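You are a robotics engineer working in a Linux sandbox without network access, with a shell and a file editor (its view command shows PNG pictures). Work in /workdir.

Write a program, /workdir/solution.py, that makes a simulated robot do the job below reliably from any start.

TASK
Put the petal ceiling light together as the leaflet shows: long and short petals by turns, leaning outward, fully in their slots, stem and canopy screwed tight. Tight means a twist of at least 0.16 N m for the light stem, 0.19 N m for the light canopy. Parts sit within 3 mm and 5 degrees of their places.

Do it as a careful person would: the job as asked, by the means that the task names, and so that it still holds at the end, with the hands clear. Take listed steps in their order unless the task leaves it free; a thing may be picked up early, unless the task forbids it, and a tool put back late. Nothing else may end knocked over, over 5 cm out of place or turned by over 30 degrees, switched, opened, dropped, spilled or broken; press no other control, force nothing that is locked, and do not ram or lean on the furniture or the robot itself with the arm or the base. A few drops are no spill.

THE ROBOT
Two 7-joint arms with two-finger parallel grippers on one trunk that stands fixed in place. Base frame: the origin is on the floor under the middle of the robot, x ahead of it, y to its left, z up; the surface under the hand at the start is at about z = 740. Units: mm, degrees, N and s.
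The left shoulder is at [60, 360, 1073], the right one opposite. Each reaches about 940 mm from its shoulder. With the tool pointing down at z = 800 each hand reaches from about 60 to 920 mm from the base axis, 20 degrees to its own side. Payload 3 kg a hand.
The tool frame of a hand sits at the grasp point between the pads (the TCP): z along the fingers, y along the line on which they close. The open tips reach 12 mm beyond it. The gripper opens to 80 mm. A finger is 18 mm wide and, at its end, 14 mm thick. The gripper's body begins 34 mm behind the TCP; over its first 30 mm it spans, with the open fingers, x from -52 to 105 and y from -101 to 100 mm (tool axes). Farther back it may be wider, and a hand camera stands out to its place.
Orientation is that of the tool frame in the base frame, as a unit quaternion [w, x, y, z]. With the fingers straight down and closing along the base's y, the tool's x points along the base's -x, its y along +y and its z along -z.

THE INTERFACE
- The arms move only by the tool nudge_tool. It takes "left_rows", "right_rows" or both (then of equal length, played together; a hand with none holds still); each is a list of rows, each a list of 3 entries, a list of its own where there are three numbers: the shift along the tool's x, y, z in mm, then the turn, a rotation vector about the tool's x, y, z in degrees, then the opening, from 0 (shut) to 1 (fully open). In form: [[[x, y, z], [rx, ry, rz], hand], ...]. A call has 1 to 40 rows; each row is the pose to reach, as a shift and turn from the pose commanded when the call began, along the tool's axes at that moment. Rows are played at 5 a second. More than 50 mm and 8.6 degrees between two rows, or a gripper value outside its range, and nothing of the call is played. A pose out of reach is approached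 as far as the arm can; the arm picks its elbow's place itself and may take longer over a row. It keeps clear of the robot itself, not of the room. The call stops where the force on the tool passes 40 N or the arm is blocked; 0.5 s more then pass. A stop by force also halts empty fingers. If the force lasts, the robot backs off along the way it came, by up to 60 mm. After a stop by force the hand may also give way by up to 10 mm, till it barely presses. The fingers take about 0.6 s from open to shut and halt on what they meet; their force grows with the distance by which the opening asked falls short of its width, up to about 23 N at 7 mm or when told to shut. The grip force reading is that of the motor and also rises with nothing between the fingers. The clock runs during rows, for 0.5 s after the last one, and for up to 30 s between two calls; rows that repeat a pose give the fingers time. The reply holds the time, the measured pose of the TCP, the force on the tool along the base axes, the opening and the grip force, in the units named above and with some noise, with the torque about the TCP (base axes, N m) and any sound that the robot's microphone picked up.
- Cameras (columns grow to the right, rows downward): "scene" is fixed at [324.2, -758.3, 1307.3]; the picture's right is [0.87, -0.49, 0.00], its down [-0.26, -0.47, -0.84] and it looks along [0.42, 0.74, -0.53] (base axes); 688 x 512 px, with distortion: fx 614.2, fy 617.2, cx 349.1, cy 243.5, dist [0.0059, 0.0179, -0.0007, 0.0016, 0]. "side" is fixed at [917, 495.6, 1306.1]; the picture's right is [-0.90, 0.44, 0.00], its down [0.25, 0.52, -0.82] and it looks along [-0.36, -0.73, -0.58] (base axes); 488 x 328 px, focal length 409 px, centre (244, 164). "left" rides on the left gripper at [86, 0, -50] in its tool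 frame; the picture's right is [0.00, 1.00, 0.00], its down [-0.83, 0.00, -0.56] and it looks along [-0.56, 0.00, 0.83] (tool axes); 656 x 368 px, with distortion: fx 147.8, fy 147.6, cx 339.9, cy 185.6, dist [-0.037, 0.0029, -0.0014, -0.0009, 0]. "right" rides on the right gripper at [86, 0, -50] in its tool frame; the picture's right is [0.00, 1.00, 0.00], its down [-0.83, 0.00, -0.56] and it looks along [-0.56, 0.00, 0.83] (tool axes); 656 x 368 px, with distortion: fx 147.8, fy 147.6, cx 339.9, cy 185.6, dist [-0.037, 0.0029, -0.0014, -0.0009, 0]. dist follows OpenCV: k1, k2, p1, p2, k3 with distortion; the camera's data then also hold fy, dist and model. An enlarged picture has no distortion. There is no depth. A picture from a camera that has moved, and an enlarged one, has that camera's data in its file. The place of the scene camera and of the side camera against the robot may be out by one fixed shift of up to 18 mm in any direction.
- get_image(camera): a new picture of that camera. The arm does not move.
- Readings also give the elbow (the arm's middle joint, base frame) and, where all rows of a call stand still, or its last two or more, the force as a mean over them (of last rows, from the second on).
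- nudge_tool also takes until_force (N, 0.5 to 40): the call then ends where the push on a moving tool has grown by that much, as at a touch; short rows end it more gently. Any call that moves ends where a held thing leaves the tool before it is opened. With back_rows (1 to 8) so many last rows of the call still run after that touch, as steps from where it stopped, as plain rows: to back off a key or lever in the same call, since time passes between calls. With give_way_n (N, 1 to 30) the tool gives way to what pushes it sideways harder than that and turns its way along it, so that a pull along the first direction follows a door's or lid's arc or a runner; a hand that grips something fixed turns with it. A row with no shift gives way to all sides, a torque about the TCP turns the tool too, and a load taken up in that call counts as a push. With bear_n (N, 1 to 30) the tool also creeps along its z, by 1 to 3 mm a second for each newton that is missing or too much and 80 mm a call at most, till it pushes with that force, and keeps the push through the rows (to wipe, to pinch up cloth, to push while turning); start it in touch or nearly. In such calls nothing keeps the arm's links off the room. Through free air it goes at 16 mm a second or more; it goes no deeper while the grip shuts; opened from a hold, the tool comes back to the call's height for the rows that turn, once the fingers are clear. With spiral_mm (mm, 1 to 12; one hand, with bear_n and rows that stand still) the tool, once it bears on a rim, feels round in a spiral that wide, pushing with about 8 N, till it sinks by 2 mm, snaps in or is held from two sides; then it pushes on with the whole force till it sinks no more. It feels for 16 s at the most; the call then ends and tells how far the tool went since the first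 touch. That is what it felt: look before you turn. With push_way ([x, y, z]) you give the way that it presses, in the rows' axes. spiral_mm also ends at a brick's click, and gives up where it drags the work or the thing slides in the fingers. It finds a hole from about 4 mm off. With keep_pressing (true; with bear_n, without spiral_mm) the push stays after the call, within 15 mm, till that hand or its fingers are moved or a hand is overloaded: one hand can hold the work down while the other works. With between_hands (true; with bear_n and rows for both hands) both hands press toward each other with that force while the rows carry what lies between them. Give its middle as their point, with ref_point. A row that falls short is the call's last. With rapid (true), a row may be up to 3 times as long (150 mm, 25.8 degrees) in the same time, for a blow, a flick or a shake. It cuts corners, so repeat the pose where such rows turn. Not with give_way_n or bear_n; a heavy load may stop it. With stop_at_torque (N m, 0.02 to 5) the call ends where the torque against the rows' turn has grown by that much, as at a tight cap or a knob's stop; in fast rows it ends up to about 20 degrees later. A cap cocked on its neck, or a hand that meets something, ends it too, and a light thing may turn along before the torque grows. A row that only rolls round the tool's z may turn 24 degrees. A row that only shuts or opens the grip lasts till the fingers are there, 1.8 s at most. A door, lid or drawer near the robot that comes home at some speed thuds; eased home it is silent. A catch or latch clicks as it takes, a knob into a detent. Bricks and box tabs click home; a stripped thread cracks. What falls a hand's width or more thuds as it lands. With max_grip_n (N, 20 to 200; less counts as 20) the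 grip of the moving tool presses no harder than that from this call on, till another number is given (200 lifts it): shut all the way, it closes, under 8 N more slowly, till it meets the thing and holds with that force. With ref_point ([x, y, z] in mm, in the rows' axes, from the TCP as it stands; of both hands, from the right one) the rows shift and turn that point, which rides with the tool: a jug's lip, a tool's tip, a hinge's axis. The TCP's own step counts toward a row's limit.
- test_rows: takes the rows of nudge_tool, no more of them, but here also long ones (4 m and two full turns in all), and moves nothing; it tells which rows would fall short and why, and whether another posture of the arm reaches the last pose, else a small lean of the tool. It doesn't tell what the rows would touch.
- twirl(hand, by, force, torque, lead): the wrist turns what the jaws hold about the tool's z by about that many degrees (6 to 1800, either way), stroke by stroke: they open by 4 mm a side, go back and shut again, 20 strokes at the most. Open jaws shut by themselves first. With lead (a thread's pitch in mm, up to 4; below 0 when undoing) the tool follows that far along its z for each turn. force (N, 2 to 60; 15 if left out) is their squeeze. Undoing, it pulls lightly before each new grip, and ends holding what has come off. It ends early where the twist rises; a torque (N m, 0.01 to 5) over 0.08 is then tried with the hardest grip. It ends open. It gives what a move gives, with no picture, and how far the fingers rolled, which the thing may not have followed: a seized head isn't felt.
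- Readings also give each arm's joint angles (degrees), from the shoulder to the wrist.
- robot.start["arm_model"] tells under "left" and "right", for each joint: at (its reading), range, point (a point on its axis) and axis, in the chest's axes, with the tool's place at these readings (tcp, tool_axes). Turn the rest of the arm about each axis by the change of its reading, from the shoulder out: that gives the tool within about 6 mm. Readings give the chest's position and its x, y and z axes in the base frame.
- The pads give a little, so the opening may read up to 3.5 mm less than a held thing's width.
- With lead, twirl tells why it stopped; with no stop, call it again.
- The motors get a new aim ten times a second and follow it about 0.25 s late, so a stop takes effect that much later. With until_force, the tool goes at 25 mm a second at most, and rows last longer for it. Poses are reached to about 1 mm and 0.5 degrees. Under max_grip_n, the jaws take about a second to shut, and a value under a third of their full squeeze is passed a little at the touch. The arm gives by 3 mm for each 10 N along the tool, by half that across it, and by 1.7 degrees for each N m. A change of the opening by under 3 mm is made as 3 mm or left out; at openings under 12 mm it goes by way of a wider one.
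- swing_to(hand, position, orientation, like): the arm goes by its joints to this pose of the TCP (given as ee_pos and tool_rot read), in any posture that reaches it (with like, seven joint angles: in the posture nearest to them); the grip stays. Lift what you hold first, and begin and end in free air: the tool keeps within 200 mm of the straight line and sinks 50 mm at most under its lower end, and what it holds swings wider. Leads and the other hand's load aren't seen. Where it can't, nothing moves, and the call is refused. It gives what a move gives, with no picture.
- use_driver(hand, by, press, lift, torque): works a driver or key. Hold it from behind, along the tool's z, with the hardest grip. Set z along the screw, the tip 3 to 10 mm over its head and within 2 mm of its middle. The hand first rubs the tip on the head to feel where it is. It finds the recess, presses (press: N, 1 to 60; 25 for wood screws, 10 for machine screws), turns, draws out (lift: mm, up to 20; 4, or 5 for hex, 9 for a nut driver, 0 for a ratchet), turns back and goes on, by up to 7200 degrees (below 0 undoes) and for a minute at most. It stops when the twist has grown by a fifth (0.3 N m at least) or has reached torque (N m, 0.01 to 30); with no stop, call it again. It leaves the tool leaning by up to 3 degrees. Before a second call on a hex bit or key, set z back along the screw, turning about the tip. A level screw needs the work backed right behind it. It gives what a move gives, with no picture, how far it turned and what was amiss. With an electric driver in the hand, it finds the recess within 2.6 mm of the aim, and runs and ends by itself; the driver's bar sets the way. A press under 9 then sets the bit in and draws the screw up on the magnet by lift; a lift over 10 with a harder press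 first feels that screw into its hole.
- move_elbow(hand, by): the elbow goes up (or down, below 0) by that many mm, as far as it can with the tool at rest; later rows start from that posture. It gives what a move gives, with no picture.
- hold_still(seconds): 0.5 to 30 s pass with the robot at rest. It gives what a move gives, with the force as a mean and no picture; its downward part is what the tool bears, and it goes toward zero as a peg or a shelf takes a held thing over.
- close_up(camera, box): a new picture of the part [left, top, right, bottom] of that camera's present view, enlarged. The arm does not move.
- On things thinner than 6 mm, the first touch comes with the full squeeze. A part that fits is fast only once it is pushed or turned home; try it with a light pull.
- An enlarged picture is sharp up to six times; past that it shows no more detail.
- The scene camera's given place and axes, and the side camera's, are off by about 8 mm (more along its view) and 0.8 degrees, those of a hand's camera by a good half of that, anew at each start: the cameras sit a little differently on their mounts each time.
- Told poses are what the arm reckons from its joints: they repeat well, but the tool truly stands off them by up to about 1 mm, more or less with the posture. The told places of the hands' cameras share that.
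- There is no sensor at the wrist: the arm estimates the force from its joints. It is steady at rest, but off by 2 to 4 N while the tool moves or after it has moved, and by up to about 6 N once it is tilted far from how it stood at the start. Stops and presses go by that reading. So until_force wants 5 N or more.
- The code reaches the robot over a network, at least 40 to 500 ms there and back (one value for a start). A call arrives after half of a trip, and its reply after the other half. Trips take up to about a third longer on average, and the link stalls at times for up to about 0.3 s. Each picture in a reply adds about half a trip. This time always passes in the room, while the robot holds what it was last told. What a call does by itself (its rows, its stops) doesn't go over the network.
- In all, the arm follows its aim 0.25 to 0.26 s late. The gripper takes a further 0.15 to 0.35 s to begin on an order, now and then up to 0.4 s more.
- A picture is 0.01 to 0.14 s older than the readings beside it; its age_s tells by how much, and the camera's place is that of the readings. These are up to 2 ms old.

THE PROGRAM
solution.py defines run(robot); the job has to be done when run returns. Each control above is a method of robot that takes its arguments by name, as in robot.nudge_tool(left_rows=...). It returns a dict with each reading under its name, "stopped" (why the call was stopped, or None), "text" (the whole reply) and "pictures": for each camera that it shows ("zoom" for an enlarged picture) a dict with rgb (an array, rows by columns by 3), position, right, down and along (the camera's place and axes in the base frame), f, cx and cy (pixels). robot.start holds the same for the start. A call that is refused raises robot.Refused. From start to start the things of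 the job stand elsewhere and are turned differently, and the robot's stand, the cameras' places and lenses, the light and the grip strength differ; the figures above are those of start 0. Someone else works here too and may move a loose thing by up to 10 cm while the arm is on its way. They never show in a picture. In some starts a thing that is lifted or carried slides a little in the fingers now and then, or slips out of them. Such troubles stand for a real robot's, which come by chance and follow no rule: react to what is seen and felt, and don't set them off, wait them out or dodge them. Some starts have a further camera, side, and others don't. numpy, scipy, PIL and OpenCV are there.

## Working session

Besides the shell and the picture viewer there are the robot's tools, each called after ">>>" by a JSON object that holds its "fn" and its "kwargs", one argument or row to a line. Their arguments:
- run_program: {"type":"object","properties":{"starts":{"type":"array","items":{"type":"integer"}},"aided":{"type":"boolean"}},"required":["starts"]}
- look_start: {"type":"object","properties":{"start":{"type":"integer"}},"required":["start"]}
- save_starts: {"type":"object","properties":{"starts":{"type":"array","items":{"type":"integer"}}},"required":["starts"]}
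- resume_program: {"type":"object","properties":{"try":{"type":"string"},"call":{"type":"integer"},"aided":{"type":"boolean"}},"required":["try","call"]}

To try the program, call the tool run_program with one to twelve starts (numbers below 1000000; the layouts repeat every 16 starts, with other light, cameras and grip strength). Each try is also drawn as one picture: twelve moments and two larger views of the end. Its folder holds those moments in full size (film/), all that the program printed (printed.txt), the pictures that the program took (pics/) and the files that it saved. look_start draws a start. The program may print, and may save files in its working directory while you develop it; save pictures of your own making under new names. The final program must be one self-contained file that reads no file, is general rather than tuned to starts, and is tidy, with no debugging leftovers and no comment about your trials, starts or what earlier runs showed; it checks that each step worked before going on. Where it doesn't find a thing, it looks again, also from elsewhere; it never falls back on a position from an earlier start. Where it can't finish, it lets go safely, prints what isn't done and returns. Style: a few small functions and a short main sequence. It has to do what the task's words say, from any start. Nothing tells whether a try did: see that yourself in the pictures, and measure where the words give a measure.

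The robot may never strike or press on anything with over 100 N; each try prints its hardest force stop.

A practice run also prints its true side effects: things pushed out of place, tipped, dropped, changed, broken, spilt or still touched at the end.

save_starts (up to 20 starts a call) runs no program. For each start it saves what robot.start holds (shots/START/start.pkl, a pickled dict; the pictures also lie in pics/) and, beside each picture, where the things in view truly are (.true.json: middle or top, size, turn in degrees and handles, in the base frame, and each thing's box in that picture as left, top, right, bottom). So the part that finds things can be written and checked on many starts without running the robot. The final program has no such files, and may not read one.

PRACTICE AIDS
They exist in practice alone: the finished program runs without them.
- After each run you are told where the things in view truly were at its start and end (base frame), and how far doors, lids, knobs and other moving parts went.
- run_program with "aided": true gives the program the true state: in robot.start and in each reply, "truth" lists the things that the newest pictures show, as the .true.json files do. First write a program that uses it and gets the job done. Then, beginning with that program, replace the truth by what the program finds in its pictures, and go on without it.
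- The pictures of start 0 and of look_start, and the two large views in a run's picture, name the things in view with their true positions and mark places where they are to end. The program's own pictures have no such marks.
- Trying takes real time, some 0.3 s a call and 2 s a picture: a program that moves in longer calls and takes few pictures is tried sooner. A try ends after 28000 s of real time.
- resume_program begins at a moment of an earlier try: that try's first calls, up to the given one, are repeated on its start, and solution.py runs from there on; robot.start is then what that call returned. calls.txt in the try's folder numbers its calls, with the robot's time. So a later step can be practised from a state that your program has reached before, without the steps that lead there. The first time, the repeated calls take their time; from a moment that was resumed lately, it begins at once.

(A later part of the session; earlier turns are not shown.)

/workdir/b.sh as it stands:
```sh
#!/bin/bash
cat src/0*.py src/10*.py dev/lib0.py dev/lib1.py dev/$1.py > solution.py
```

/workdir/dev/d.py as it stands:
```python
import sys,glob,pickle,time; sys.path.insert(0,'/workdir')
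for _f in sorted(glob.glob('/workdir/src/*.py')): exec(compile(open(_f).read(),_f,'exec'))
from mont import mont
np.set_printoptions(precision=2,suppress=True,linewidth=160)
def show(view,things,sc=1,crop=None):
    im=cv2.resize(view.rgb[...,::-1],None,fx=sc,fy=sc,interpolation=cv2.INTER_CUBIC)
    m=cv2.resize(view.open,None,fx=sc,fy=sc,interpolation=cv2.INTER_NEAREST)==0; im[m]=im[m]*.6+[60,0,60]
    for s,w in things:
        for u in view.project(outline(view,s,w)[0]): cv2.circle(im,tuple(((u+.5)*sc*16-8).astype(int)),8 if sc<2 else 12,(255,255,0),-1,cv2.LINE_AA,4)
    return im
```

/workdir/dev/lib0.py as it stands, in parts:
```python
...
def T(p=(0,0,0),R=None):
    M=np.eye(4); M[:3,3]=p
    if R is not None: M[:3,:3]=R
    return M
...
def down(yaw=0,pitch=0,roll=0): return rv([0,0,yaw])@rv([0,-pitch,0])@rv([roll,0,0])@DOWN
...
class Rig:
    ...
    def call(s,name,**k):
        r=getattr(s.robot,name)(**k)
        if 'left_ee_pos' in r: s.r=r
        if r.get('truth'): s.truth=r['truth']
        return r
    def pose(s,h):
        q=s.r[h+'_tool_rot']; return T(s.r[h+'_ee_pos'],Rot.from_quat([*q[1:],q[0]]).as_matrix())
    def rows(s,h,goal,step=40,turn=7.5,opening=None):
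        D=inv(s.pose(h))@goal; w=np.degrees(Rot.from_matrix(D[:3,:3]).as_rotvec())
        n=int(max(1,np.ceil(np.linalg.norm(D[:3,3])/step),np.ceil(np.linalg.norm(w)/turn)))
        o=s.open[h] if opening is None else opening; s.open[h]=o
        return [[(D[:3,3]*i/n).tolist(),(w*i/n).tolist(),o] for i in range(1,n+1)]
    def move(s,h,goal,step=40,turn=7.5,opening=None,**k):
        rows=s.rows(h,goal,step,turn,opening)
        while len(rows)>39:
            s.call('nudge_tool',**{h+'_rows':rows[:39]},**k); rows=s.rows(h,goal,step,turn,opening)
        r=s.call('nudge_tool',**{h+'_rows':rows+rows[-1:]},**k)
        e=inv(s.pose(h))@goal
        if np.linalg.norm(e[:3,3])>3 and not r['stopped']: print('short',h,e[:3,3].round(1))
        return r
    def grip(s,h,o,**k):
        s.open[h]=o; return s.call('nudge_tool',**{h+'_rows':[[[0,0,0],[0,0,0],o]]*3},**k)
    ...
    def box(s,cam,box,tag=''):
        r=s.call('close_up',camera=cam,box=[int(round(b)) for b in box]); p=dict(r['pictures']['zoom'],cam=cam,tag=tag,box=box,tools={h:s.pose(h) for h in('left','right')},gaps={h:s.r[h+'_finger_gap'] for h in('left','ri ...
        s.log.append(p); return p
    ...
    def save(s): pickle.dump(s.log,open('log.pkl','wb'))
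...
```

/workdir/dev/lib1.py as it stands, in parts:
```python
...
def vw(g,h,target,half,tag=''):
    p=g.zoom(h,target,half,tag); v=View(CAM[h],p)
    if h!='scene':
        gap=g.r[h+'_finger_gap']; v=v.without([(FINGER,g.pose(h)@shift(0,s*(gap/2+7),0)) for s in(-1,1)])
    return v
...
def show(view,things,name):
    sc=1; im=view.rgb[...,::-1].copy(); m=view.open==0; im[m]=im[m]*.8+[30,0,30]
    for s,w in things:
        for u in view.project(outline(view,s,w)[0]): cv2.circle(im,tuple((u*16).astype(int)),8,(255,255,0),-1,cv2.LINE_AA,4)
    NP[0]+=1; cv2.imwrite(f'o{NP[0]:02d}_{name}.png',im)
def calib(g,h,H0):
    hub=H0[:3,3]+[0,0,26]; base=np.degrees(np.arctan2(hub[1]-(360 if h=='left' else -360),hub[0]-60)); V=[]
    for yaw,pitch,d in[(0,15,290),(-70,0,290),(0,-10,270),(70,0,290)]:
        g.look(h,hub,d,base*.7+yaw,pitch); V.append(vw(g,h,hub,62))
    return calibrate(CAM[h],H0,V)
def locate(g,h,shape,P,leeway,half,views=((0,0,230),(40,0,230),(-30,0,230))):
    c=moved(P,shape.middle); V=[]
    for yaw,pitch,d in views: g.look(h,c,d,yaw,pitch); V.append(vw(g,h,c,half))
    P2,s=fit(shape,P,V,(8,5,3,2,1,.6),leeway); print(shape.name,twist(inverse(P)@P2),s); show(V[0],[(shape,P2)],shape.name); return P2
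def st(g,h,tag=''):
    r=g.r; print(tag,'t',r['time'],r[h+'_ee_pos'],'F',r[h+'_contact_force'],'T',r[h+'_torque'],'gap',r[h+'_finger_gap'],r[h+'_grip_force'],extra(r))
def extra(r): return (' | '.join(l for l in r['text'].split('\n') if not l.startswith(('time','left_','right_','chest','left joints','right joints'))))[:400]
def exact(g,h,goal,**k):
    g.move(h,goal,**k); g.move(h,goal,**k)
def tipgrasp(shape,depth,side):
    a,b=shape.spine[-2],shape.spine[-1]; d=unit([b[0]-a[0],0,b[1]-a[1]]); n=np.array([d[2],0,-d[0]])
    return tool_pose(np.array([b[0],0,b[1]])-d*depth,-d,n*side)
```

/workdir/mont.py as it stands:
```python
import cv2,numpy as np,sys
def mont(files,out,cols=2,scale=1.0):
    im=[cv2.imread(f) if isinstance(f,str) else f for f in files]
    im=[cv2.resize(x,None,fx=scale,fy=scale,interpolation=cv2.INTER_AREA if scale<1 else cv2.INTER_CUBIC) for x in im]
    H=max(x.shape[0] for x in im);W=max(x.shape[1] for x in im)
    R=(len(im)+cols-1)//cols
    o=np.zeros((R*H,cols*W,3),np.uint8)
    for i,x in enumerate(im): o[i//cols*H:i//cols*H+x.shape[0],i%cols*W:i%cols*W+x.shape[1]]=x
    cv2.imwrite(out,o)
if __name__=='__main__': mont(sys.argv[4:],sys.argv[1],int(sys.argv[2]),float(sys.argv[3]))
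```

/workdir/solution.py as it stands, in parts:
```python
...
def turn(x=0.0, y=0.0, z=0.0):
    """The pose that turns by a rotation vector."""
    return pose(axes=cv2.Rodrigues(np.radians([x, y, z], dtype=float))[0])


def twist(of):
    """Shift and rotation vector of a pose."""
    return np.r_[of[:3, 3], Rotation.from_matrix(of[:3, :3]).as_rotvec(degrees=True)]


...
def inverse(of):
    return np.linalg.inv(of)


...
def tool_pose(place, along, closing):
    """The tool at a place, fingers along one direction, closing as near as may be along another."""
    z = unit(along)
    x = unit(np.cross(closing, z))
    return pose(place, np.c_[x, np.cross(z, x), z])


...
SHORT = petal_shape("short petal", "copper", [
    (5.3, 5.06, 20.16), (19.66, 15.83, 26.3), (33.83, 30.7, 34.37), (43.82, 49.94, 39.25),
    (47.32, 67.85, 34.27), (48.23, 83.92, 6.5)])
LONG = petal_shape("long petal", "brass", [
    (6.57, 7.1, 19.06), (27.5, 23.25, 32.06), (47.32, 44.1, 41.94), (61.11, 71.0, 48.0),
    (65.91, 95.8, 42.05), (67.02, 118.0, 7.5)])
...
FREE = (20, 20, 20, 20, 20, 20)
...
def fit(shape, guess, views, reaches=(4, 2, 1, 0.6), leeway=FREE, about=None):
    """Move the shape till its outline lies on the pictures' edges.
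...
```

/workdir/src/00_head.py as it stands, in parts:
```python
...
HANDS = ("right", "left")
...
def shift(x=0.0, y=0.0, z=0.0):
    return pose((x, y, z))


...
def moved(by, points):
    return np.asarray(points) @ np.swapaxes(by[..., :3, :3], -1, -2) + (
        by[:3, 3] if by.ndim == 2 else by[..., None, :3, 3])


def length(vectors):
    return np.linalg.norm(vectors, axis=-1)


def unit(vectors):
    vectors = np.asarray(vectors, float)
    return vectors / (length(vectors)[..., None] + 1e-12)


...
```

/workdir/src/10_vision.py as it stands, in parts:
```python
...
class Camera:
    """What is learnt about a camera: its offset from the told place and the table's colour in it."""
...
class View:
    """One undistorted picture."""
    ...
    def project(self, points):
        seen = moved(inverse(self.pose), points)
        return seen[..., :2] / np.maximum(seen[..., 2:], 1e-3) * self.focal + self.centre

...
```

```bash
cd /workdir; cat > dev/e7.py <<'E'
def tt(g):
    g.box('scene',[220,150,480,350])
    return [(t['centre'],t['yaw']) for w in('hub','stem','canopy') for t in g.truth if w in t['name']]
def sh(g,h,tag):
    r=g.r; e=extra(r)[:110]; t=tt(g)
    print(tag,r[h+'_ee_pos'],'F',r[h+'_contact_force'],'Tz',r[h+'_torque'][2],'j7',r[h+'_joint angles'][6],'hub',t[0][0][:2],[y for c,y in t],e)
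def roll(g,h,a,o,n=8,**k): g.call('nudge_tool',**{h+'_rows':[[[0,0,0],[0,0,a*min(i,n)/n],o] for i in range(1,n+1)]},**k)
def run(robot):
    g=Rig(robot); h='right'; c=g.pose(h)[:2,3]
    r=g.call('twirl',hand=h,by=900,force=10,torque=.07,lead=1.25); sh(g,h,'tw')
    g.open[h]=.45
    for lev in(.1,.15,.2,.25):
        exact(g,h,T([*c,901],down(60)),opening=.45); g.grip(h,0)
        g.call('nudge_tool',right_rows=[[[0,0,0],[0,0,0],0]]*5,bear_n=18,keep_pressing=True)
        roll(g,h,24,0,12,bear_n=18,stop_at_torque=lev); sh(g,h,f'lev{lev}'); g.grip(h,.45)
    g.move(h,T([*c,1010],down(60)),opening=1)
    hub=np.array(tt(g)[1][0])+[-1.3,-.2,0]
    G=T([789,-260,774.5],down(90)); g.move(h,T([789,-260,1010],down(90))); g.move(h,shift(z=40)@G); exact(g,h,G); g.grip(h,0); g.move(h,T([789,-260,1010],down(90)))
    g.move(h,T([*hub[:2],1010],down(90))); exact(g,h,T([*hub[:2],964],down(90))); g.move(h,T([*hub[:2],955],down(90)),step=1,until_force=6); sh(g,h,'on stud')
    for k in range(3):
        r=g.call('twirl',hand=h,by=1800,force=5,torque=.07,lead=1.25); sh(g,h,'tw')
        if r['stopped']: break
    g.open[h]=1; g.grip(h,1); c=g.pose(h)[:3,3]
    for f,lev in((8,.1),(8,.15),(8,.2),(8,.25),(8,.3),(8,.35),(8,.45),(0,.1),(0,.15),(0,.2),(0,.3)):
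        c=np.array(tt(g)[1][0])+[-1.3,-.2,0]; c[2]=953.5
        exact(g,h,T(c,down(90)),opening=.9); g.grip(h,0); k={}
        if f: g.call('nudge_tool',right_rows=[[[0,0,0],[0,0,0],0]]*5,bear_n=f,keep_pressing=True); k=dict(bear_n=f)
        roll(g,h,20,0,10,stop_at_torque=lev,**k); sh(g,h,f'f{f} lev{lev}'); g.grip(h,.9)
E
./b.sh e7
```

```text
(no output)
```

>>> {"fn": "resume_program", "kwargs": {
  "try": "008_start0",
  "call": 54,
  "aided": true
}}

```text
start 0: the program ran to its end; ended at 647 s after 134 calls; force stops 0; side effects: none; picture: runs/011_start0/film.png
truly, at the start (base frame, mm): ceiling light hub middle [644.0, -115.0, 772.0], turned 76.0 degrees; long brass petal middle [551.0, -275.0, 746.0], turned -162.0 degrees; long brass petal middle [579.0, -434.0, 813.0], turned -83.0 degrees; long brass petal middle [721.0, -270.0, 746.0], turned 125.0 degrees; long brass petal middle [702.0, -419.0, 813.0], turned -83.0 degrees; long brass petal middle [763.0, -412.0, 813.0], turned -83.0 degrees; short copper petal middle [798.0, 116.0, 751.0], turned 39.0 degrees; short copper petal middle [747.0, 22.0, 797.0], turned 90.0 degrees; short copper petal middle [702.0, 172.0, 746.0], turned -155.0 degrees; short copper petal middle [655.0, 120.0, 746.0], turned 151.0 degrees; short copper petal middle [503.0, -10.0, 746.0], turned -78.0 degrees; opal light ring middle [482.0, -194.0, 755.0], turned 76.0 degrees; light stem middle [790.0, -180.0, 817.0], turned 90.0 degrees; light canopy middle [790.0, -260.0, 766.0], turned 90.0 degrees; miniature lamp middle [635.0, 175.0, 757.0], turned -94.0 degrees; miniature yellow cushion middle [565.0, 275.0, 753.0], turned -91.0 degrees
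truly, at the end (base frame, mm): ceiling light hub middle [639.0, -118.0, 772.0], turned 67.0 degrees; long brass petal middle [551.0, -275.0, 746.0], turned -162.0 degrees; long brass petal middle [579.0, -434.0, 813.0], turned -83.0 degrees; long brass petal middle [720.0, -271.0, 746.0], turned 125.0 degrees; long brass petal middle [702.0, -419.0, 813.0], turned -83.0 degrees; long brass petal middle [763.0, -412.0, 813.0], turned -83.0 degrees; short copper petal middle [798.0, 116.0, 751.0], turned 39.0 degrees; short copper petal middle [747.0, 22.0, 797.0], turned 90.0 degrees; short copper petal middle [702.0, 172.0, 746.0], turned -155.0 degrees; short copper petal middle [655.0, 120.0, 746.0], turned 151.0 degrees; short copper petal middle [503.0, -10.0, 746.0], turned -78.0 degrees; opal light ring middle [638.0, -118.0, 781.0], turned 68.0 degrees; light stem middle [639.0, -118.0, 865.0], turned 75.0 degrees; light canopy middle [639.0, -118.0, 944.0], turned 99.0 degrees; copper petal block middle [685.0, 25.0, 751.0], turned 90.0 degrees; light parts board middle [789.0, -180.0, 749.0], turned -90.0 degrees
0, 82.0, 90.0] stopped in row 7 (right hand): the torque grew by the amount asked; the commanded pose is now the measured one
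on stud [642.7, -115.5, 957.4] F [1.8, 0.3, 1.1] Tz 0.06 j7 -61.0 hub [643.0, -115.0] [75.0, 83.0, 90.0] stopped in row 10 (right hand): the force on the tool changed by as much as was asked; the commanded pose now 
tw [642.9, -114.9, 955.8] F [0.9, -0.2, 2.5] Tz -0.05 j7 -17.7 hub [643.0, -115.0] [75.0, 82.0, 45.0] fingers rolled: 406.0 | strokes: 9
tw [643.1, -115.0, 954.2] F [0.7, 0.4, -0.3] Tz 0.17 j7 62.3 hub [643.0, -115.0] [75.0, 82.0, 21.0] fingers rolled: 385.0 | strokes: 9
tw [643.1, -115.4, 952.6] F [-1.3, 1.3, -0.4] Tz 0.09 j7 -13.5 hub [643.0, -115.0] [75.0, 82.0, -81.0] fingers rolled: 461.0 | strokes: 9
f8 lev0.1 [642.7, -115.6, 952.6] F [3.9, 1.7, 8.5] Tz 0.04 j7 -42.4 hub [643.0, -115.0] [75.0, 82.0, -101.0] 
short right [-0.1 -1.7 -4.9]
f8 lev0.15 [642.9, -114.8, 953.6] F [2.5, 1.0, 8.7] Tz 0.12 j7 -42.0 hub [643.0, -115.0] [75.0, 82.0, -121.0] 
short right [-0.3 -1.6 -5.6]
f8 lev0.2 [642.5, -115.0, 953.6] F [0.5, 1.8, 6.6] Tz 0.23 j7 -42.3 hub [643.0, -115.0] [75.0, 82.0, -141.0] 
short right [-0.2  0.4 -4.8]
f8 lev0.25 [642.1, -115.3, 953.6] F [4.2, 0.0, 6.9] Tz -0.01 j7 -42.6 hub [643.0, -115.0] [74.0, 82.0, -162.0] 
short right [ 0.4 -1.3 -5.7]
f8 lev0.3 [642.4, -115.2, 953.8] F [-1.2, -1.9, 8.4] Tz 0.01 j7 -42.4 hub [643.0, -115.0] [74.0, 82.0, 178.0] 
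short right [ 0.5 -0.8 -5.4]
f8 lev0.35 [642.4, -115.6, 953.5] F [2.2, 1.4, 8.8] Tz 0.07 j7 -42.7 hub [643.0, -115.0] [74.0, 82.0, 159.0] 
short right [-0.4 -0.8 -4.2]
f8 lev0.45 [642.7, -114.8, 952.9] F [2.5, 1.3, 7.9] Tz 0.06 j7 -42.5 hub [642.0, -115.0] [74.0, 82.0, 139.0] 
short right [-0.5 -1.6 -4.5]
f0 lev0.1 [642.4, -115.0, 953.1] F [2.2, 0.2, 0.0] Tz 0.1 j7 -49.4 hub [642.0, -115.0] [74.0, 82.0, 126.0] stopped in row 7 (right hand): the torque grew by the amount asked; the commanded pose is now the measured one
f0 lev0.15 [639.6, -116.2, 953.9] F [-0.6, -3.0, 0.6] Tz 0.09 j7 -42.5 hub [640.0, -117.0] [69.0, 77.0, 106.0] 
f0 lev0.2 [639.5, -116.8, 952.9] F [1.3, -1.0, -0.2] Tz -0.1 j7 -59.9 hub [640.0, -117.0] [69.0, 77.0, 105.0] stopped in row 3 (right hand): the torque grew by the amount asked; the commanded pose is now the measured one
f0 lev0.3 [638.9, -118.5, 953.3] F [1.9, -0.2, -0.2] Tz 0.13 j7 -56.5 hub [639.0, -118.0] [67.0, 75.0, 99.0] stopped in row 4 (right hand): the torque grew by the amount asked; the commanded pose is now the measured one
```

```bash
cd /workdir; cat runs/011_start0/printed.txt | sed 's/\.0,/,/g; s/\.0]/]/g' | cut -c1-250 | head -14
```

```text
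tw [643, -115.3, 914.6] F [0.2, 0.3, 0.8] Tz 0.08 j7 -26.5 hub [643, -115] [74, 91, 90] fingers rolled: 347.0 | strokes: 4 | stopped: the twist at the wrist rose to the torque asked for
lev0.1 [643.7, -114.5, 900] F [1, 0.6, 0.6] Tz 0.22 j7 -26.8 hub [643, -115] [74, 90, 90] stopped in row 4 (right hand): the torque grew by the amount asked; the commanded pose is now the measured one
lev0.15 [643.6, -114.3, 900] F [0.5, -0.6, 1.6] Tz 0.1 j7 -24.9 hub [643, -115] [74, 87, 90] stopped in row 5 (right hand): the torque grew by the amount asked; the commanded pose is now the measured one
lev0.2 [643.4, -114.4, 899.8] F [1.1, -0.4, 0.2] Tz 0.13 j7 -27.8 hub [643, -115] [75, 87, 90] stopped in row 3 (right hand): the torque grew by the amount asked; the commanded pose is now the measured one
lev0.25 [643.7, -114.1, 899.7] F [1, 0.5, 1.5] Tz -0.01 j7 -20.4 hub [643, -115] [75, 82, 90] stopped in row 7 (right hand): the torque grew by the amount asked; the commanded pose is now the measured one
on stud [642.7, -115.5, 957.4] F [1.8, 0.3, 1.1] Tz 0.06 j7 -61.0 hub [643, -115] [75, 83, 90] stopped in row 10 (right hand): the force on the tool changed by as much as was asked; the commanded pose now 
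tw [642.9, -114.9, 955.8] F [0.9, -0.2, 2.5] Tz -0.05 j7 -17.7 hub [643, -115] [75, 82, 45] fingers rolled: 406.0 | strokes: 9
tw [643.1, -115, 954.2] F [0.7, 0.4, -0.3] Tz 0.17 j7 62.3 hub [643, -115] [75, 82, 21] fingers rolled: 385.0 | strokes: 9
tw [643.1, -115.4, 952.6] F [-1.3, 1.3, -0.4] Tz 0.09 j7 -13.5 hub [643, -115] [75, 82, -81] fingers rolled: 461.0 | strokes: 9
f8 lev0.1 [642.7, -115.6, 952.6] F [3.9, 1.7, 8.5] Tz 0.04 j7 -42.4 hub [643, -115] [75, 82, -101] 
short right [-0.1 -1.7 -4.9]
f8 lev0.15 [642.9, -114.8, 953.6] F [2.5, 1, 8.7] Tz 0.12 j7 -42.0 hub [643, -115] [75, 82, -121] 
short right [-0.3 -1.6 -5.6]
f8 lev0.2 [642.5, -115, 953.6] F [0.5, 1.8, 6.6] Tz 0.23 j7 -42.3 hub [643, -115] [75, 82, -141] 
```

```bash
cd /workdir
cat > dev/t2.py <<'E'
exec(open('/workdir/dev/d.py').read())
L=pickle.load(open('runs/003_start0/log.pkl','rb'))
ims=[]
B=[((-33,-101,-100),(33,101,-34)),((-52,-25,-75),(105,25,-34)),((-9,40,-8),(9,54,12)),((-10.5,40,-34),(10.5,66,-8)),((-9,-54,-8),(9,-40,12)),((-10.5,-66,-34),(10.5,-40,-8)),((-50,-50,-260),(50,50,-100))]
for i in range(27,len(L)):
    p=L[i]; v=View(Camera('x'),p); im=p['rgb'][...,::-1].copy(); print(p['cam'],p['gaps'])
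    for h in HANDS:
      if h==p['cam']: continue
      for lo,hi in B:
        c=np.array(list(itertools.product(*zip(lo,hi)))); u=v.project(moved(p['tools'][h],c))
        for a in range(8):
            for b in(1,2,4):
                if not a&b and abs(u).max()<5000: cv2.line(im,tuple(u[a].astype(int)),tuple(u[a|b].astype(int)),(0,0,255),1)
    ims.append(im)
mont(ims,'v/m.png',2,1.0)
E
python3 dev/t2.py
```

```text
scene {'left': 79.9, 'right': 79.9}
scene {'left': 79.9, 'right': 79.9}
scene {'left': 79.9, 'right': 79.9}
scene {'left': 79.9, 'right': 79.9}
```

View /workdir/v/m.png

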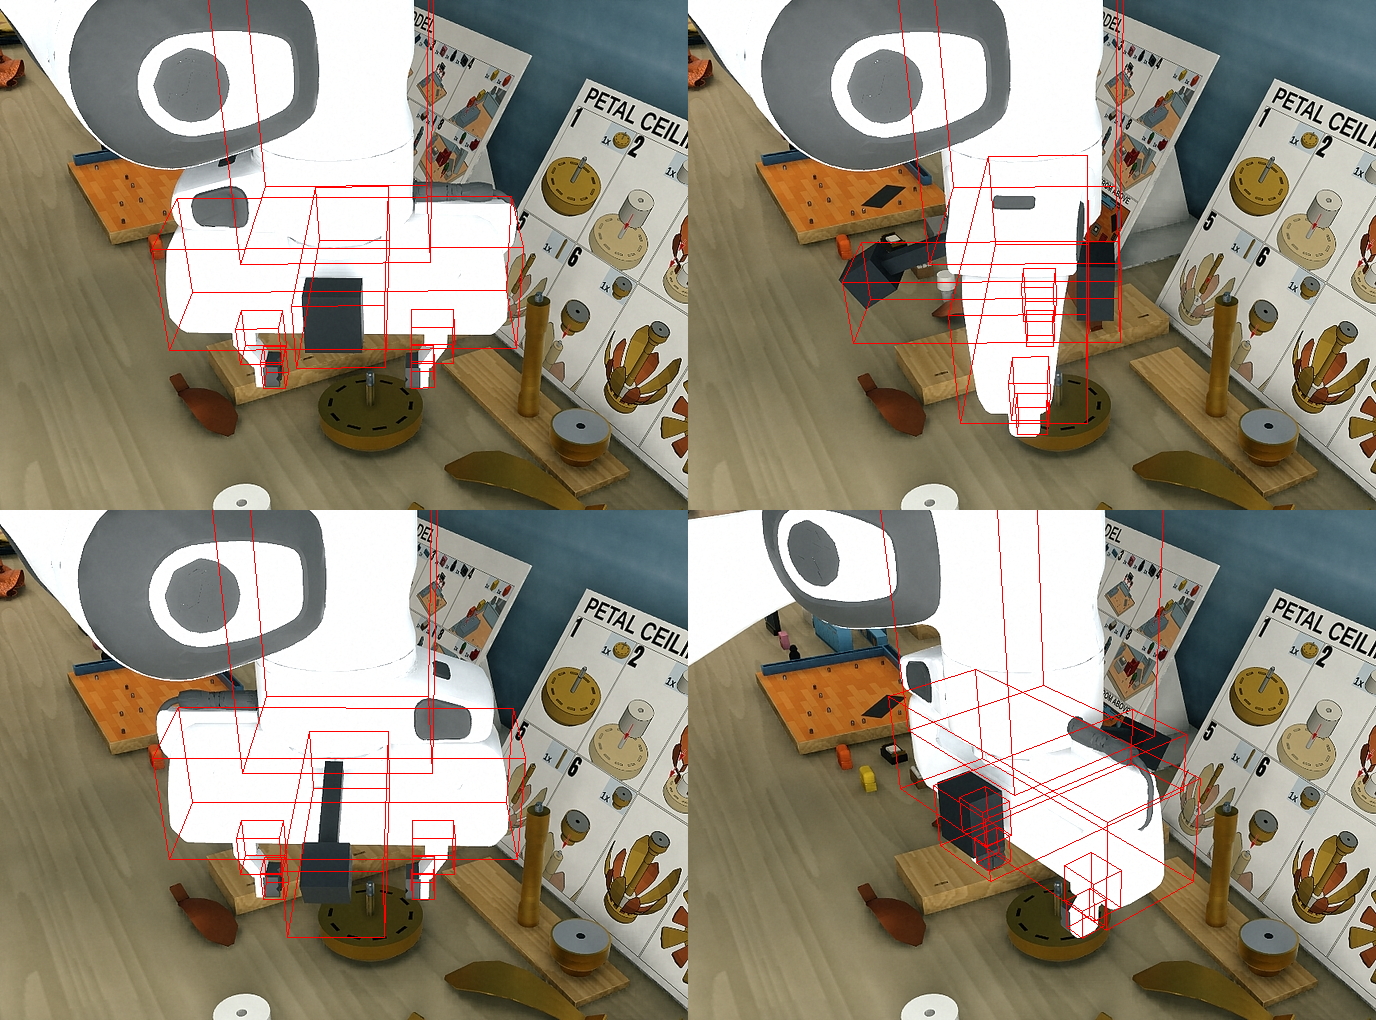

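```bash
cd /workdir; cat > src/20_kinematics.py <<'E'
# ---------------------------------------------------------------- what the arms can reach

class Kinematics:
    """Forward and inverse kinematics of one arm, for many poses at once."""

    REST = np.array([10.0, 15.0, 5.0, 110.0, 0.0, 55.0])
    MARGIN = np.array([[10, 10, 10, 38, 10, 8, 6], [10, 10, 10, 8, 10, 8, 6]])

    def __init__(self, model, chest):
        self.at = np.array(model["at"])
        self.points = moved(chest, model["point"])
        self.axes = unit(model["axis"]) @ chest[:3, :3].T
        self.tool = chest @ pose(model["tcp"], Rotation.from_matrix(np.transpose(model["tool_axes"])).as_matrix())
        self.low, self.high = np.transpose(model["range"]) + self.MARGIN * [[1], [-1]]

    def forward(self, joints):
        """The tool's poses, and the points and axes of the joints."""
        total, points, axes = np.tile(np.eye(4), (len(joints), 1, 1)), [], []
        for point, axis, angles in zip(self.points, self.axes, np.radians(joints - self.at).T):
            points.append(total[:, :3, :3] @ point + total[:, :3, 3])
            axes.append(total[:, :3, :3] @ axis)
            cross, step = np.cross(np.eye(3), axis), np.tile(np.eye(4), (len(joints), 1, 1))
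            step[:, :3, :3] += np.multiply.outer(np.sin(angles), cross)
            step[:, :3, :3] += np.multiply.outer(1 - np.cos(angles), cross @ cross)
            step[:, :3, 3] = point - step[:, :3, :3] @ point
            total = total @ step
        return total @ self.tool, np.stack(points, 1), np.stack(axes, 1)

    def solve(self, goals):
        """Joint angles near the rest posture for tool poses, and which poses are within reach."""
        goals = np.reshape(goals, (-1, 4, 4))
        joints = np.tile(np.r_[self.REST, 0], (len(goals), 1))
        for pull in np.r_[np.full(14, 0.3), np.zeros(5)]:
            tools, points, axes = self.forward(joints)
            error = np.c_[goals[:, :3, 3] - tools[:, :3, 3], 200 * (goals[:, :3, 2] - tools[:, :3, 2])]
            rates = np.radians(np.dstack([np.cross(axes, tools[:, None, :3, 3] - points),
                                          200 * np.cross(axes, tools[:, None, :3, 2])]))[:, :6]
            gram = rates @ np.swapaxes(rates, 1, 2) + 0.03 * np.eye(6)
            wanted = rates @ error[..., None] + 0.03 * pull * (self.REST - joints[:, :6])[..., None]
            step = np.linalg.solve(gram, wanted)[..., 0]
            step *= 25 / np.maximum(25, abs(step).max(1, keepdims=True))
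            joints[:, :6] = np.clip(joints[:, :6] + step, self.low[:6], self.high[:6])
        across = np.einsum("nij,ni->nj", tools[:, :3, :2], goals[:, :3, 0])
        roll = np.degrees(np.arctan2(across[:, 1], across[:, 0])) * np.sign(self.axes[6] @ self.tool[:3, 2])
        joints[:, 6] = (roll - self.low[6]) % 360 + self.low[6]
        return joints, (length(error) < 2) & (joints[:, 6] < self.high[6])


E
cat > dev/t4.py <<'E'
exec(open('/workdir/dev/d.py').read())
S=pickle.load(open('shots/0/start.pkl','rb'))
chest=pose(S['chest position'],np.transpose(S['chest axes']))
K={h:Kinematics(S['arm_model'][h],chest) for h in HANDS}
if __name__=='__main__':
  L=pickle.load(open('data/s16.pkl','rb'))[:-1]+pickle.load(open('runs/003_start0/log.pkl','rb'))
  for h in HANDS:
    G=np.array([p['tools'][h] for p in L if p['cam']==h and 'joints' in p]); J=np.array([p['joints'][h] for p in L if p['cam']==h and 'joints' in p])
    t=time.time(); q,ok=K[h].solve(G); print(time.time()-t,ok.mean(),np.abs(K[h].forward(J)[0]-G).max(),np.abs(K[h].forward(q)[0]-G)[ok].max())
    for a,b in list(zip(J,q))[::3]: print(a.round(),b.round())
  t=time.time(); K[h].solve(np.tile(G,(100,1,1))); print(len(G)*100,time.time()-t)
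E
python3 dev/t4.py
```

```text
0.022371292114257812 0.95 0.9002858022431326 0.04551876373335517
[-11. -19.  -6. 144.  -8.  74. -13.] [ -8. -19.  -9. 144.  -8.  75. -12.]
[ 4. 25.  2. 91. -1. 63.  6.] [ 5. 25.  0. 91. -0. 63.  5.]
[ 15. -10.  16. 135.  13.  73.  24.] [ 19. -10.  11. 135.  12.  73.  25.]
[ 12.   3.  12. 144.  -8.  18.  15.] [ 15.   3.   9. 145.  -7.  18.  15.]
[ -6.  18.  23. 114.  -9.  49. -63.] [ 11.  17.   5. 114.  -2.  49. -68.]
[  6.  28.  19. 103. -17.  59. -26.] [ 18.  27.   6. 104. -10.  58. -30.]
[ 21.  24.   6. 111.  -4.  45.  79.] [ 18.  25.   9. 111.  -6.  45.  81.]
[ 25.  40.  11.  84. -22.  81.  41.] [ 30.  39.   4.  84. -18.  80.  39.]
[ -9.   8.  13. 140.  -4.  32. -72.] [  5.   8.  -0. 140.  -0.  32. -75.]
[ 29.  14.  12. 131.  -6.  35.  45.] [ 24.  14.  17. 131.  -8.  35.  47.]
[ 50.  12.  -7. 143. -48.  16.  89.] [ 29.  12.  13. 142. -56.  19.  94.]
[ 20.  22.  -5. 107.  -1.  42.  17.] [ 12.  22.   4. 107.  -6.  42.  20.]
[-17.  22.  26. 117.   4.  27. -37.] [  3.  20.   6. 116.  18.  28. -47.]
[  1.   3.  20. 158. -24.  10.  44.] [ 14.   3.   7. 158. -21.  10.  42.]
0.016377925872802734 1.0 0.7879044377650644 0.06930988083058764
[  2. -22.  -2. 147.  -1.  75.   0.] [  2. -22.  -2. 147.  -1.  75.   0.]
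[12. 28.  2. 86. -1. 65. 14.] [10. 29.  4. 86. -2. 65. 15.]
[ 22.  -2.  16. 127.  14.  72.  32.] [ 22.  -2.  16. 127.  14.  72.  32.]
[ 29.  20.  13. 120. -17.  27.  27.] [ 28.  20.  14. 119. -18.  27.  27.]
[43. 43.  3. 73. -2. 65. 89.] [37. 43. 12. 73. -9. 65. 92.]
1300 0.16638398170471191
```

```bash
cd /workdir; cat > dev/lib2.py <<'E'
def edgegrasp(shape,station,tilt,flip,deep=3):
    i=int(station); a,b=shape.spine[i],shape.spine[i+1]; p=a+(b-a)*(station-i)
    ch=shape.spine[-1]-shape.spine[1]; d=unit([ch[0],0,ch[1]]); n=np.array([d[2],0,-d[0]])
    z=-n*np.cos(np.radians(tilt))+d*np.sin(np.radians(tilt))
    return tool_pose(np.array([p[0],0,p[1]])-z*deep,z,[0,flip,0]),p[2]
def meet(K,ha,ga,hb,gb,at=(450,0,930)):
    R=Rotation.random(1500,random_state=1).as_matrix(); mid=(ga[:3,3]+gb[:3,3])/2
    P=np.tile(np.eye(4),(len(R),1,1)); P[:,:3,:3]=R; P[:,:3,3]=np.array(at)-R@mid
    qa,oa=K[ha].solve(P@ga); qb,ob=K[hb].solve(P@gb)
    cost=sum(length(q-np.r_[Kinematics.REST,-45]) for q in(qa,qb))+1e3*~(oa&ob)
    s=1 if ha=='left' else -1
    cost+=200*(s*(P@ga)[:,1,2]-s*(P@gb)[:,1,2])+100*((P@ga)[:,2,2]+(P@gb)[:,2,2])
    i=cost.argmin(); print('meet',cost[i].round(),qa[i].round(),qb[i].round(),(P[i]@ga)[:3,2],(P[i]@gb)[:3,2]); return P[i],qa[i],qb[i]
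def swing(g,h,G,q):
    x=Rotation.from_matrix(G[:3,:3]).as_quat(); t=g.r['time']
    try: r=g.call('swing_to',hand=h,position=G[:3,3].tolist(),orientation=[x[3],*x[:3]],like=q.tolist()); print('swing',round(r['time']-t,1),twist(inverse(G)@g.pose(h)),r[h+'_joint angles'],extra(r))
    except g.robot.Refused as e: print('refused',e); g.move(h,G)
def inhand(g,h,shape,held,tag,cam=None):
    P=g.pose(h)@held; v=vw(g,cam or h,moved(P,shape.middle),shape.radius+12); P2,s=fit(shape,P,[v],(8,6,4,2,1,.6,.6)); print(tag,twist(inverse(P@shift(*shape.middle))@P2@shift(*shape.middle)),round(s,2)); show(v,[(shape,P2)],tag); return inverse(g.pose(h))@P2
E
cat > dev/e8.py <<'E'
def run(robot):
    g=Rig(robot); S=robot.start; chest=pose(S['chest position'],np.transpose(S['chest axes'])); K={h:Kinematics(S['arm_model'][h],chest) for h in HANDS}
    try:
        home={'left':T([400,450,1100],down()),'right':T([400,-450,1100],down())}
        g.move('left',home['left']); H=calib(g,'right',shift(644,-115,740)@turn(z=76)); g.move('right',home['right'])
        H2=calib(g,'left',H); print(twist(H),twist(H2)); g.move('left',home['left'])
        for shape,c,yaw,a,b,station,tilt in((LONG,[721,-270,746],125,'right','left',4.8,15),(SHORT,[503,-10,746],-78,'left','right',4.3,15)):
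            P=shift(*c)@turn(z=yaw)@turn(y=120)@turn(z=180)@shift(*-shape.middle)
            P=locate(g,a,shape,P,FREE,85,((0,0,220),(50,0,220),(-50,0,220)))
            ga,w=edgegrasp(shape,station,tilt,1)
            if (ga[:3,0]@[.5,0,.87])>0: ga,w=edgegrasp(shape,station,tilt,-1)
            G=P@ga; q,ok=K[a].solve(G@shift(z=-120)); print(ok,G[:3,3]); g.grip(a,(w+14)/80); swing(g,a,G@shift(z=-120),q[0])
            g.move(a,G@shift(z=-20)); exact(g,a,G,until_force=10); st(g,a,'at'); g.grip(a,0); st(g,a,'grip'); held=inverse(g.pose(a))@P
            g.move(a,shift(z=130)@g.pose(a),step=20); st(g,a,'up'); held=inhand(g,a,shape,held,'lifted')
            gb=tipgrasp(shape,6,1); M,qa,qb=meet(K,a,inverse(held),b,gb)
            swing(g,a,M@inverse(held),qa); held=inhand(g,a,shape,held,'atmeet')
            G=g.pose(a)@held@gb; g.grip(b,.3); swing(g,b,G@shift(z=-90),qb); h2=inhand(g,a,shape,held,'byb',b)
            G=g.pose(a)@h2@gb
            print(robot.test_rows(**{b+'_rows':g.rows(b,G,10)})['text'])
            g.move(b,G@shift(z=-25)); st(g,b,'near'); exact(g,b,G,step=10,until_force=8); st(g,b,'there'); print(twist(inverse(G)@g.pose(b)))
            show(vw(g,'scene',G[:3,3],160),[],'meet'); h2=inhand(g,a,shape,h2,'there',b)
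            g.grip(b,0); st(g,b,'pinch'); st(g,a,'giver'); hb=inverse(g.pose(b))@g.pose(a)@h2
            g.grip(a,(w+20)/80); st(g,b,'released'); g.move(a,g.pose(a)@shift(z=-70)); st(g,a,'back'); hb=inhand(g,b,shape,hb,'taken'); print('vs nominal',twist(hb@gb))
            g.move(a,home[a]); D=T([480,-50 if b=='right' else 60,1000],down()); swing(g,b,D,K[b].solve(D)[0][0]); hb=inhand(g,b,shape,hb,'down')
            D=T([400,-600 if b=='right' else 20,900],down()); g.move(b,D); g.grip(b,1); g.move(b,home[b])
    finally: g.save()
E
cat > b.sh <<'E'
#!/bin/bash
cat src/0*.py src/10*.py src/20*.py dev/lib0.py dev/lib1.py dev/lib2.py dev/$1.py > solution.py
E
./b.sh e8
```

```text
(no output)
```

>>> {"fn": "run_program", "kwargs": {
  "starts": [0],
  "aided": true
}}

```text
start 0: the program ran to its end; ended at 176 s after 90 calls; force stops 0; side effects: none; picture: runs/012_start0/film.png
truly, at the start (base frame, mm): ceiling light hub middle [644.0, -115.0, 772.0], turned 76.0 degrees; long brass petal middle [551.0, -275.0, 746.0], turned -162.0 degrees; long brass petal middle [579.0, -434.0, 813.0], turned -83.0 degrees; long brass petal middle [721.0, -270.0, 746.0], turned 125.0 degrees; long brass petal middle [702.0, -419.0, 813.0], turned -83.0 degrees; long brass petal middle [763.0, -412.0, 813.0], turned -83.0 degrees; short copper petal middle [798.0, 116.0, 751.0], turned 39.0 degrees; short copper petal middle [747.0, 22.0, 797.0], turned 90.0 degrees; short copper petal middle [702.0, 172.0, 746.0], turned -155.0 degrees; short copper petal middle [655.0, 120.0, 746.0], turned 151.0 degrees; short copper petal middle [503.0, -10.0, 746.0], turned -78.0 degrees; opal light ring middle [482.0, -194.0, 755.0], turned 76.0 degrees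; light stem middle [790.0, -180.0, 817.0], turned 90.0 degrees; light canopy middle [790.0, -260.0, 766.0], turned 90.0 degrees; miniature lamp middle [635.0, 175.0, 757.0], turned -94.0 degrees; miniature yellow cushion middle [565.0, 275.0, 753.0], turned -91.0 degrees
truly, at the end (base frame, mm): ceiling light hub middle [644.0, -115.0, 772.0], turned 76.0 degrees; long brass petal middle [551.0, -275.0, 746.0], turned -162.0 degrees; long brass petal middle [579.0, -434.0, 813.0], turned -83.0 degrees; long brass petal middle [409.0, 29.0, 756.0], turned 87.0 degrees; long brass petal middle [702.0, -419.0, 813.0], turned -83.0 degrees; long brass petal middle [763.0, -412.0, 813.0], turned -83.0 degrees; short copper petal middle [798.0, 116.0, 751.0], turned 39.0 degrees; short copper petal middle [747.0, 22.0, 796.0], turned 90.0 degrees; short copper petal middle [702.0, 172.0, 746.0], turned -155.0 degrees; short copper petal middle [655.0, 120.0, 746.0], turned 151.0 degrees; short copper petal middle [503.0, -10.0, 746.0], turned -78.0 degrees; opal light ring middle [482.0, -194.0, 755.0], turned 76.0 degrees; light stem middle [790.0, -180.0, 817.0], turned 90.0 degrees; light canopy middle [790.0, -260.0, 766.0], turned 90.0 degrees; miniature orange cushion middle [555.0, 350.0, 753.0], turned -92.0 degrees; miniature yellow cushion middle [565.0, 275.0, 753.0], turned -91.0 degrees
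T [-0.1, -0.28, 0.12] gap 2.6 23.2 
giver t 89.5 [438.3, -22.4, 929.3] F [0.1, -1.6, 0.6] T [-0.08, -0.13, 0.25] gap 47.2 23.5 
released t 91.5 [465.7, 17.1, 933.3] F [-2.3, -2.9, 1.5] T [0.06, -0.23, 0.1] gap 2.6 22.5 
back t 93.0 [459.2, -89.2, 938.3] F [-0.6, -0.5, 0.6] T [-0.01, -0.33, 0.22] gap 67.0 0.0 
taken [-1.43 -2.32 -4.76 -0.62  0.43 -1.04] 0.59
vs nominal [ 1.41 -0.87  1.45  0.55 -1.4  -0.17]
refused it found no way there; nothing moved
down [ 0.26 -0.16 -1.02  0.21 -0.08 -0.09] 0.98
short petal [-0.59  1.    0.01 -0.2  -0.26 -0.31] 0.9701018
[ True] [504.12 -19.63 757.28]
swing 2.4 [-0.02 -0.24 -0.42  0.05 -0.04  0.15] [16.8, 18.2, 20.7, 132.5, 11.0, 20.0, -52.1] 
at t 131.2 [503.6, -14.8, 775.8] F [-1.5, -1.0, 0.1] T [0.0, -0.12, 0.06] gap 49.5 0.1 stopped in row 1 (left hand): the force on the tool changed by as much as was asked; the commanded pose now lies on the row's line, as far along as the tool got
grip t 133.3 [503.4, -15.2, 776.0] F [-1.1, -1.4, -1.3] T [-0.03, -0.11, 0.0] gap 0.0 17.7 
up t 135.8 [503.2, -14.4, 906.2] F [1.5, -0.3, -1.2] T [0.01, 0.18, -0.09] gap 0.0 18.5 
lifted [-67.16   5.61  49.15  -3.73 -53.38 -26.92] 0.19
meet -163.0 [  4.  10.  10. 149. 105.  76. -95.] [  1.  15.  12. 147. 103.  78.  16.] [ 0.09 -0.99 -0.11] [ 0.06  0.99 -0.08]
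swing 4.3 [-0.25  0.18 -0.07  0.18 -0.09  0.11] [1.6, 10.5, 12.6, 148.6, 105.0, 75.5, -95.8] 
atmeet [ 0. -0.  0.  0.  0.  0.] 0.0
swing 3.0 [-0.15 -0.17 -0.35  0.28  0.09  0.15] [-3.0, 11.2, 1.9, 149.8, 90.5, 84.5, 16.9] 
byb [  0.72  12.42  -7.06  16.3  -10.62  -7.85] 0.01
every row is in reach
near t 148.8 [438.1, -96.3, 915.0] F [0.7, -0.9, -0.1] T [0.09, -0.31, 0.19] gap 24.1 0.1 
there t 152.1 [443.1, -73.4, 919.7] F [1.0, -2.4, -1.4] T [0.0, -0.3, 0.26] gap 24.1 0.0 
[ 0.15 -0.14  0.    0.34  0.32  0.19]
there [-6.34  3.23  0.12  2.67 -1.34 -9.71] 0.01
pinch t 155.2 [443.1, -73.3, 919.7] F [1.1, -2.5, -1.3] T [0.0, -0.31, 0.27] gap 0.0 17.5 
giver t 155.2 [448.7, 79.7, 936.6] F [-2.2, -1.0, 2.6] T [0.2, -0.46, 0.33] gap 0.0 18.0 
released t 157.0 [443.1, -73.3, 919.7] F [1.1, -2.4, -1.3] T [0.01, -0.31, 0.27] gap 0.0 17.3 
back t 158.4 [442.3, 148.6, 944.2] F [-0.6, -4.1, 2.8] T [0.56, -0.15, 0.18] gap 56.1 0.0 
taken [-2.17  5.05 -1.34  7.17 -2.72 -4.61] 0.01
vs nominal [ -4.93 -12.73   0.98  -4.91  10.17  13.49]
swing 3.8 [ 0.5   0.    0.   -0.23  0.11  0.23] [23.0, 0.5, 13.4, 129.1, 0.1, 50.3, 36.5] 
down [-1.8   1.41 -0.73 -0.74 -0.36 -3.47] 0.01
short right [2.3 1.4 2.4]
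```

```bash
cd /workdir; cat runs/012_start0/printed.txt | sed 's/\.0,/,/g; s/\.0]/]/g' | cut -c1-330 | head -40; ls runs/012_start0
```

```text
[ 642.47 -115.24  739.6     0.     -0.     76.13] [ 642.74 -115.51  739.92    0.     -0.     76.15]
long petal [-1.1  -1.49  0.84 -0.13  0.21 -0.37] 0.97305334
[ True] [ 704.36 -249.26  761.41]
swing 5.7 [-0.16 -0.09  0.17 -0.15  0.05  0.03] [-0.3, 37.7, 5.7, 92.3, 10.9, 58.1, -127.2] 
at t 64.3 [704.4, -248.7, 761.3] F [0.4, 1.4, 0.5] T [-0.05, -0.14, 0.08] gap 61.1 0.2 
grip t 66.2 [704.3, -248.8, 761.3] F [0.3, 1.2, 0.5] T [-0.04, -0.15, 0.08] gap 47.2 22.8 
up t 68.7 [703.8, -248.8, 891.1] F [-0.9, -0.6, -1.5] T [0.08, -0.08, 0] gap 47.2 22.8 
lifted [-2.59 -0.16  0.19  0.54 -3.38 -0.39] 0.87
meet -140.0 [  1.  20.  19. 135.  85.  77. -72.] [  -6.   31.   24.  124.   73.   85. -162.] [-0.3   0.95 -0.12] [-0.45 -0.89 -0.01]
swing 4.5 [ 0.23  0.35 -0.24 -0.01  0.28  0.03] [2.2, 20.3, 17.5, 134.8, 85, 77.7, -71.4] 
atmeet [ 1.07  1.39 -1.67  0.87  2.87  1.03] 0.75
swing 4.7 [-0.06  0.18 -0.7  -0.05  0.08 -0.02] [-8.3, 33, 16.9, 116.2, 64.4, 93, -157.2] 
byb [ 1.15 -2.46  1.45  0.28  0.67  0.42] 0.36
every row is in reach
near t 83.1 [477.1, 39.3, 934.5] F [-0.7, -3.1, 2.1] T [0.18, -0.25, -0.02] gap 24.4 0.1 
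there t 86.5 [465.7, 17.1, 933.3] F [-2.1, -2.9, 1.7] T [0.03, -0.23, 0.11] gap 24.4 0.0 
[-0.05  0.49  0.37 -0.11  0.22 -0.28]
there [ 1.09  2.7   3.06 -0.44 -0.61  0.86] 0.55
pinch t 89.5 [465.8, 17.1, 933.4] F [-1.9, -3.1, 1.4] T [-0.1, -0.28, 0.12] gap 2.6 23.2 
giver t 89.5 [438.3, -22.4, 929.3] F [0.1, -1.6, 0.6] T [-0.08, -0.13, 0.25] gap 47.2 23.5 
released t 91.5 [465.7, 17.1, 933.3] F [-2.3, -2.9, 1.5] T [0.06, -0.23, 0.1] gap 2.6 22.5 
back t 93.0 [459.2, -89.2, 938.3] F [-0.6, -0.5, 0.6] T [-0.01, -0.33, 0.22] gap 67.0 0.0 
taken [-1.43 -2.32 -4.76 -0.62  0.43 -1.04] 0.59
vs nominal [ 1.41 -0.87  1.45  0.55 -1.4  -0.17]
refused it found no way there; nothing moved
down [ 0.26 -0.16 -1.02  0.21 -0.08 -0.09] 0.98
short petal [-0.59  1.    0.01 -0.2  -0.26 -0.31] 0.9701018
[ True] [504.12 -19.63 757.28]
swing 2.4 [-0.02 -0.24 -0.42  0.05 -0.04  0.15] [16.8, 18.2, 20.7, 132.5, 11, 20, -52.1] 
at t 131.2 [503.6, -14.8, 775.8] F [-1.5, -1, 0.1] T [0, -0.12, 0.06] gap 49.5 0.1 stopped in row 1 (left hand): the force on the tool changed by as much as was asked; the commanded pose now lies on the row's line, as far along as the tool got
grip t 133.3 [503.4, -15.2, 776] F [-1.1, -1.4, -1.3] T [-0.03, -0.11, 0] gap 0.0 17.7 
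up t 135.8 [503.2, -14.4, 906.2] F [1.5, -0.3, -1.2] T [0.01, 0.18, -0.09] gap 0.0 18.5 
lifted [-67.16   5.61  49.15  -3.73 -53.38 -26.92] 0.19
meet -163.0 [  4.  10.  10. 149. 105.  76. -95.] [  1.  15.  12. 147. 103.  78.  16.] [ 0.09 -0.99 -0.11] [ 0.06  0.99 -0.08]
swing 4.3 [-0.25  0.18 -0.07  0.18 -0.09  0.11] [1.6, 10.5, 12.6, 148.6, 105, 75.5, -95.8] 
atmeet [ 0. -0.  0.  0.  0.  0.] 0.0
swing 3.0 [-0.15 -0.17 -0.35  0.28  0.09  0.15] [-3, 11.2, 1.9, 149.8, 90.5, 84.5, 16.9] 
byb [  0.72  12.42  -7.06  16.3  -10.62  -7.85] 0.01
every row is in reach
near t 148.8 [438.1, -96.3, 915] F [0.7, -0.9, -0.1] T [0.09, -0.31, 0.19] gap 24.1 0.1 
calls.txt
film
film.png
log.pkl
o01_long petal.png
o02_lifted.png
o03_atmeet.png
o04_byb.png
o05_meet.png
o06_there.png
o07_taken.png
o08_down.png
o09_short petal.png
o10_lifted.png
o11_atmeet.png
o12_byb.png
o13_meet.png
o14_there.png
o15_taken.png
o16_down.png
pics
printed.txt
solution.py
```

```bash
cd /workdir; python3 mont.py v/m.png 2 1 runs/012_start0/o0[2-7]*.png
```

```text
(no output)
```

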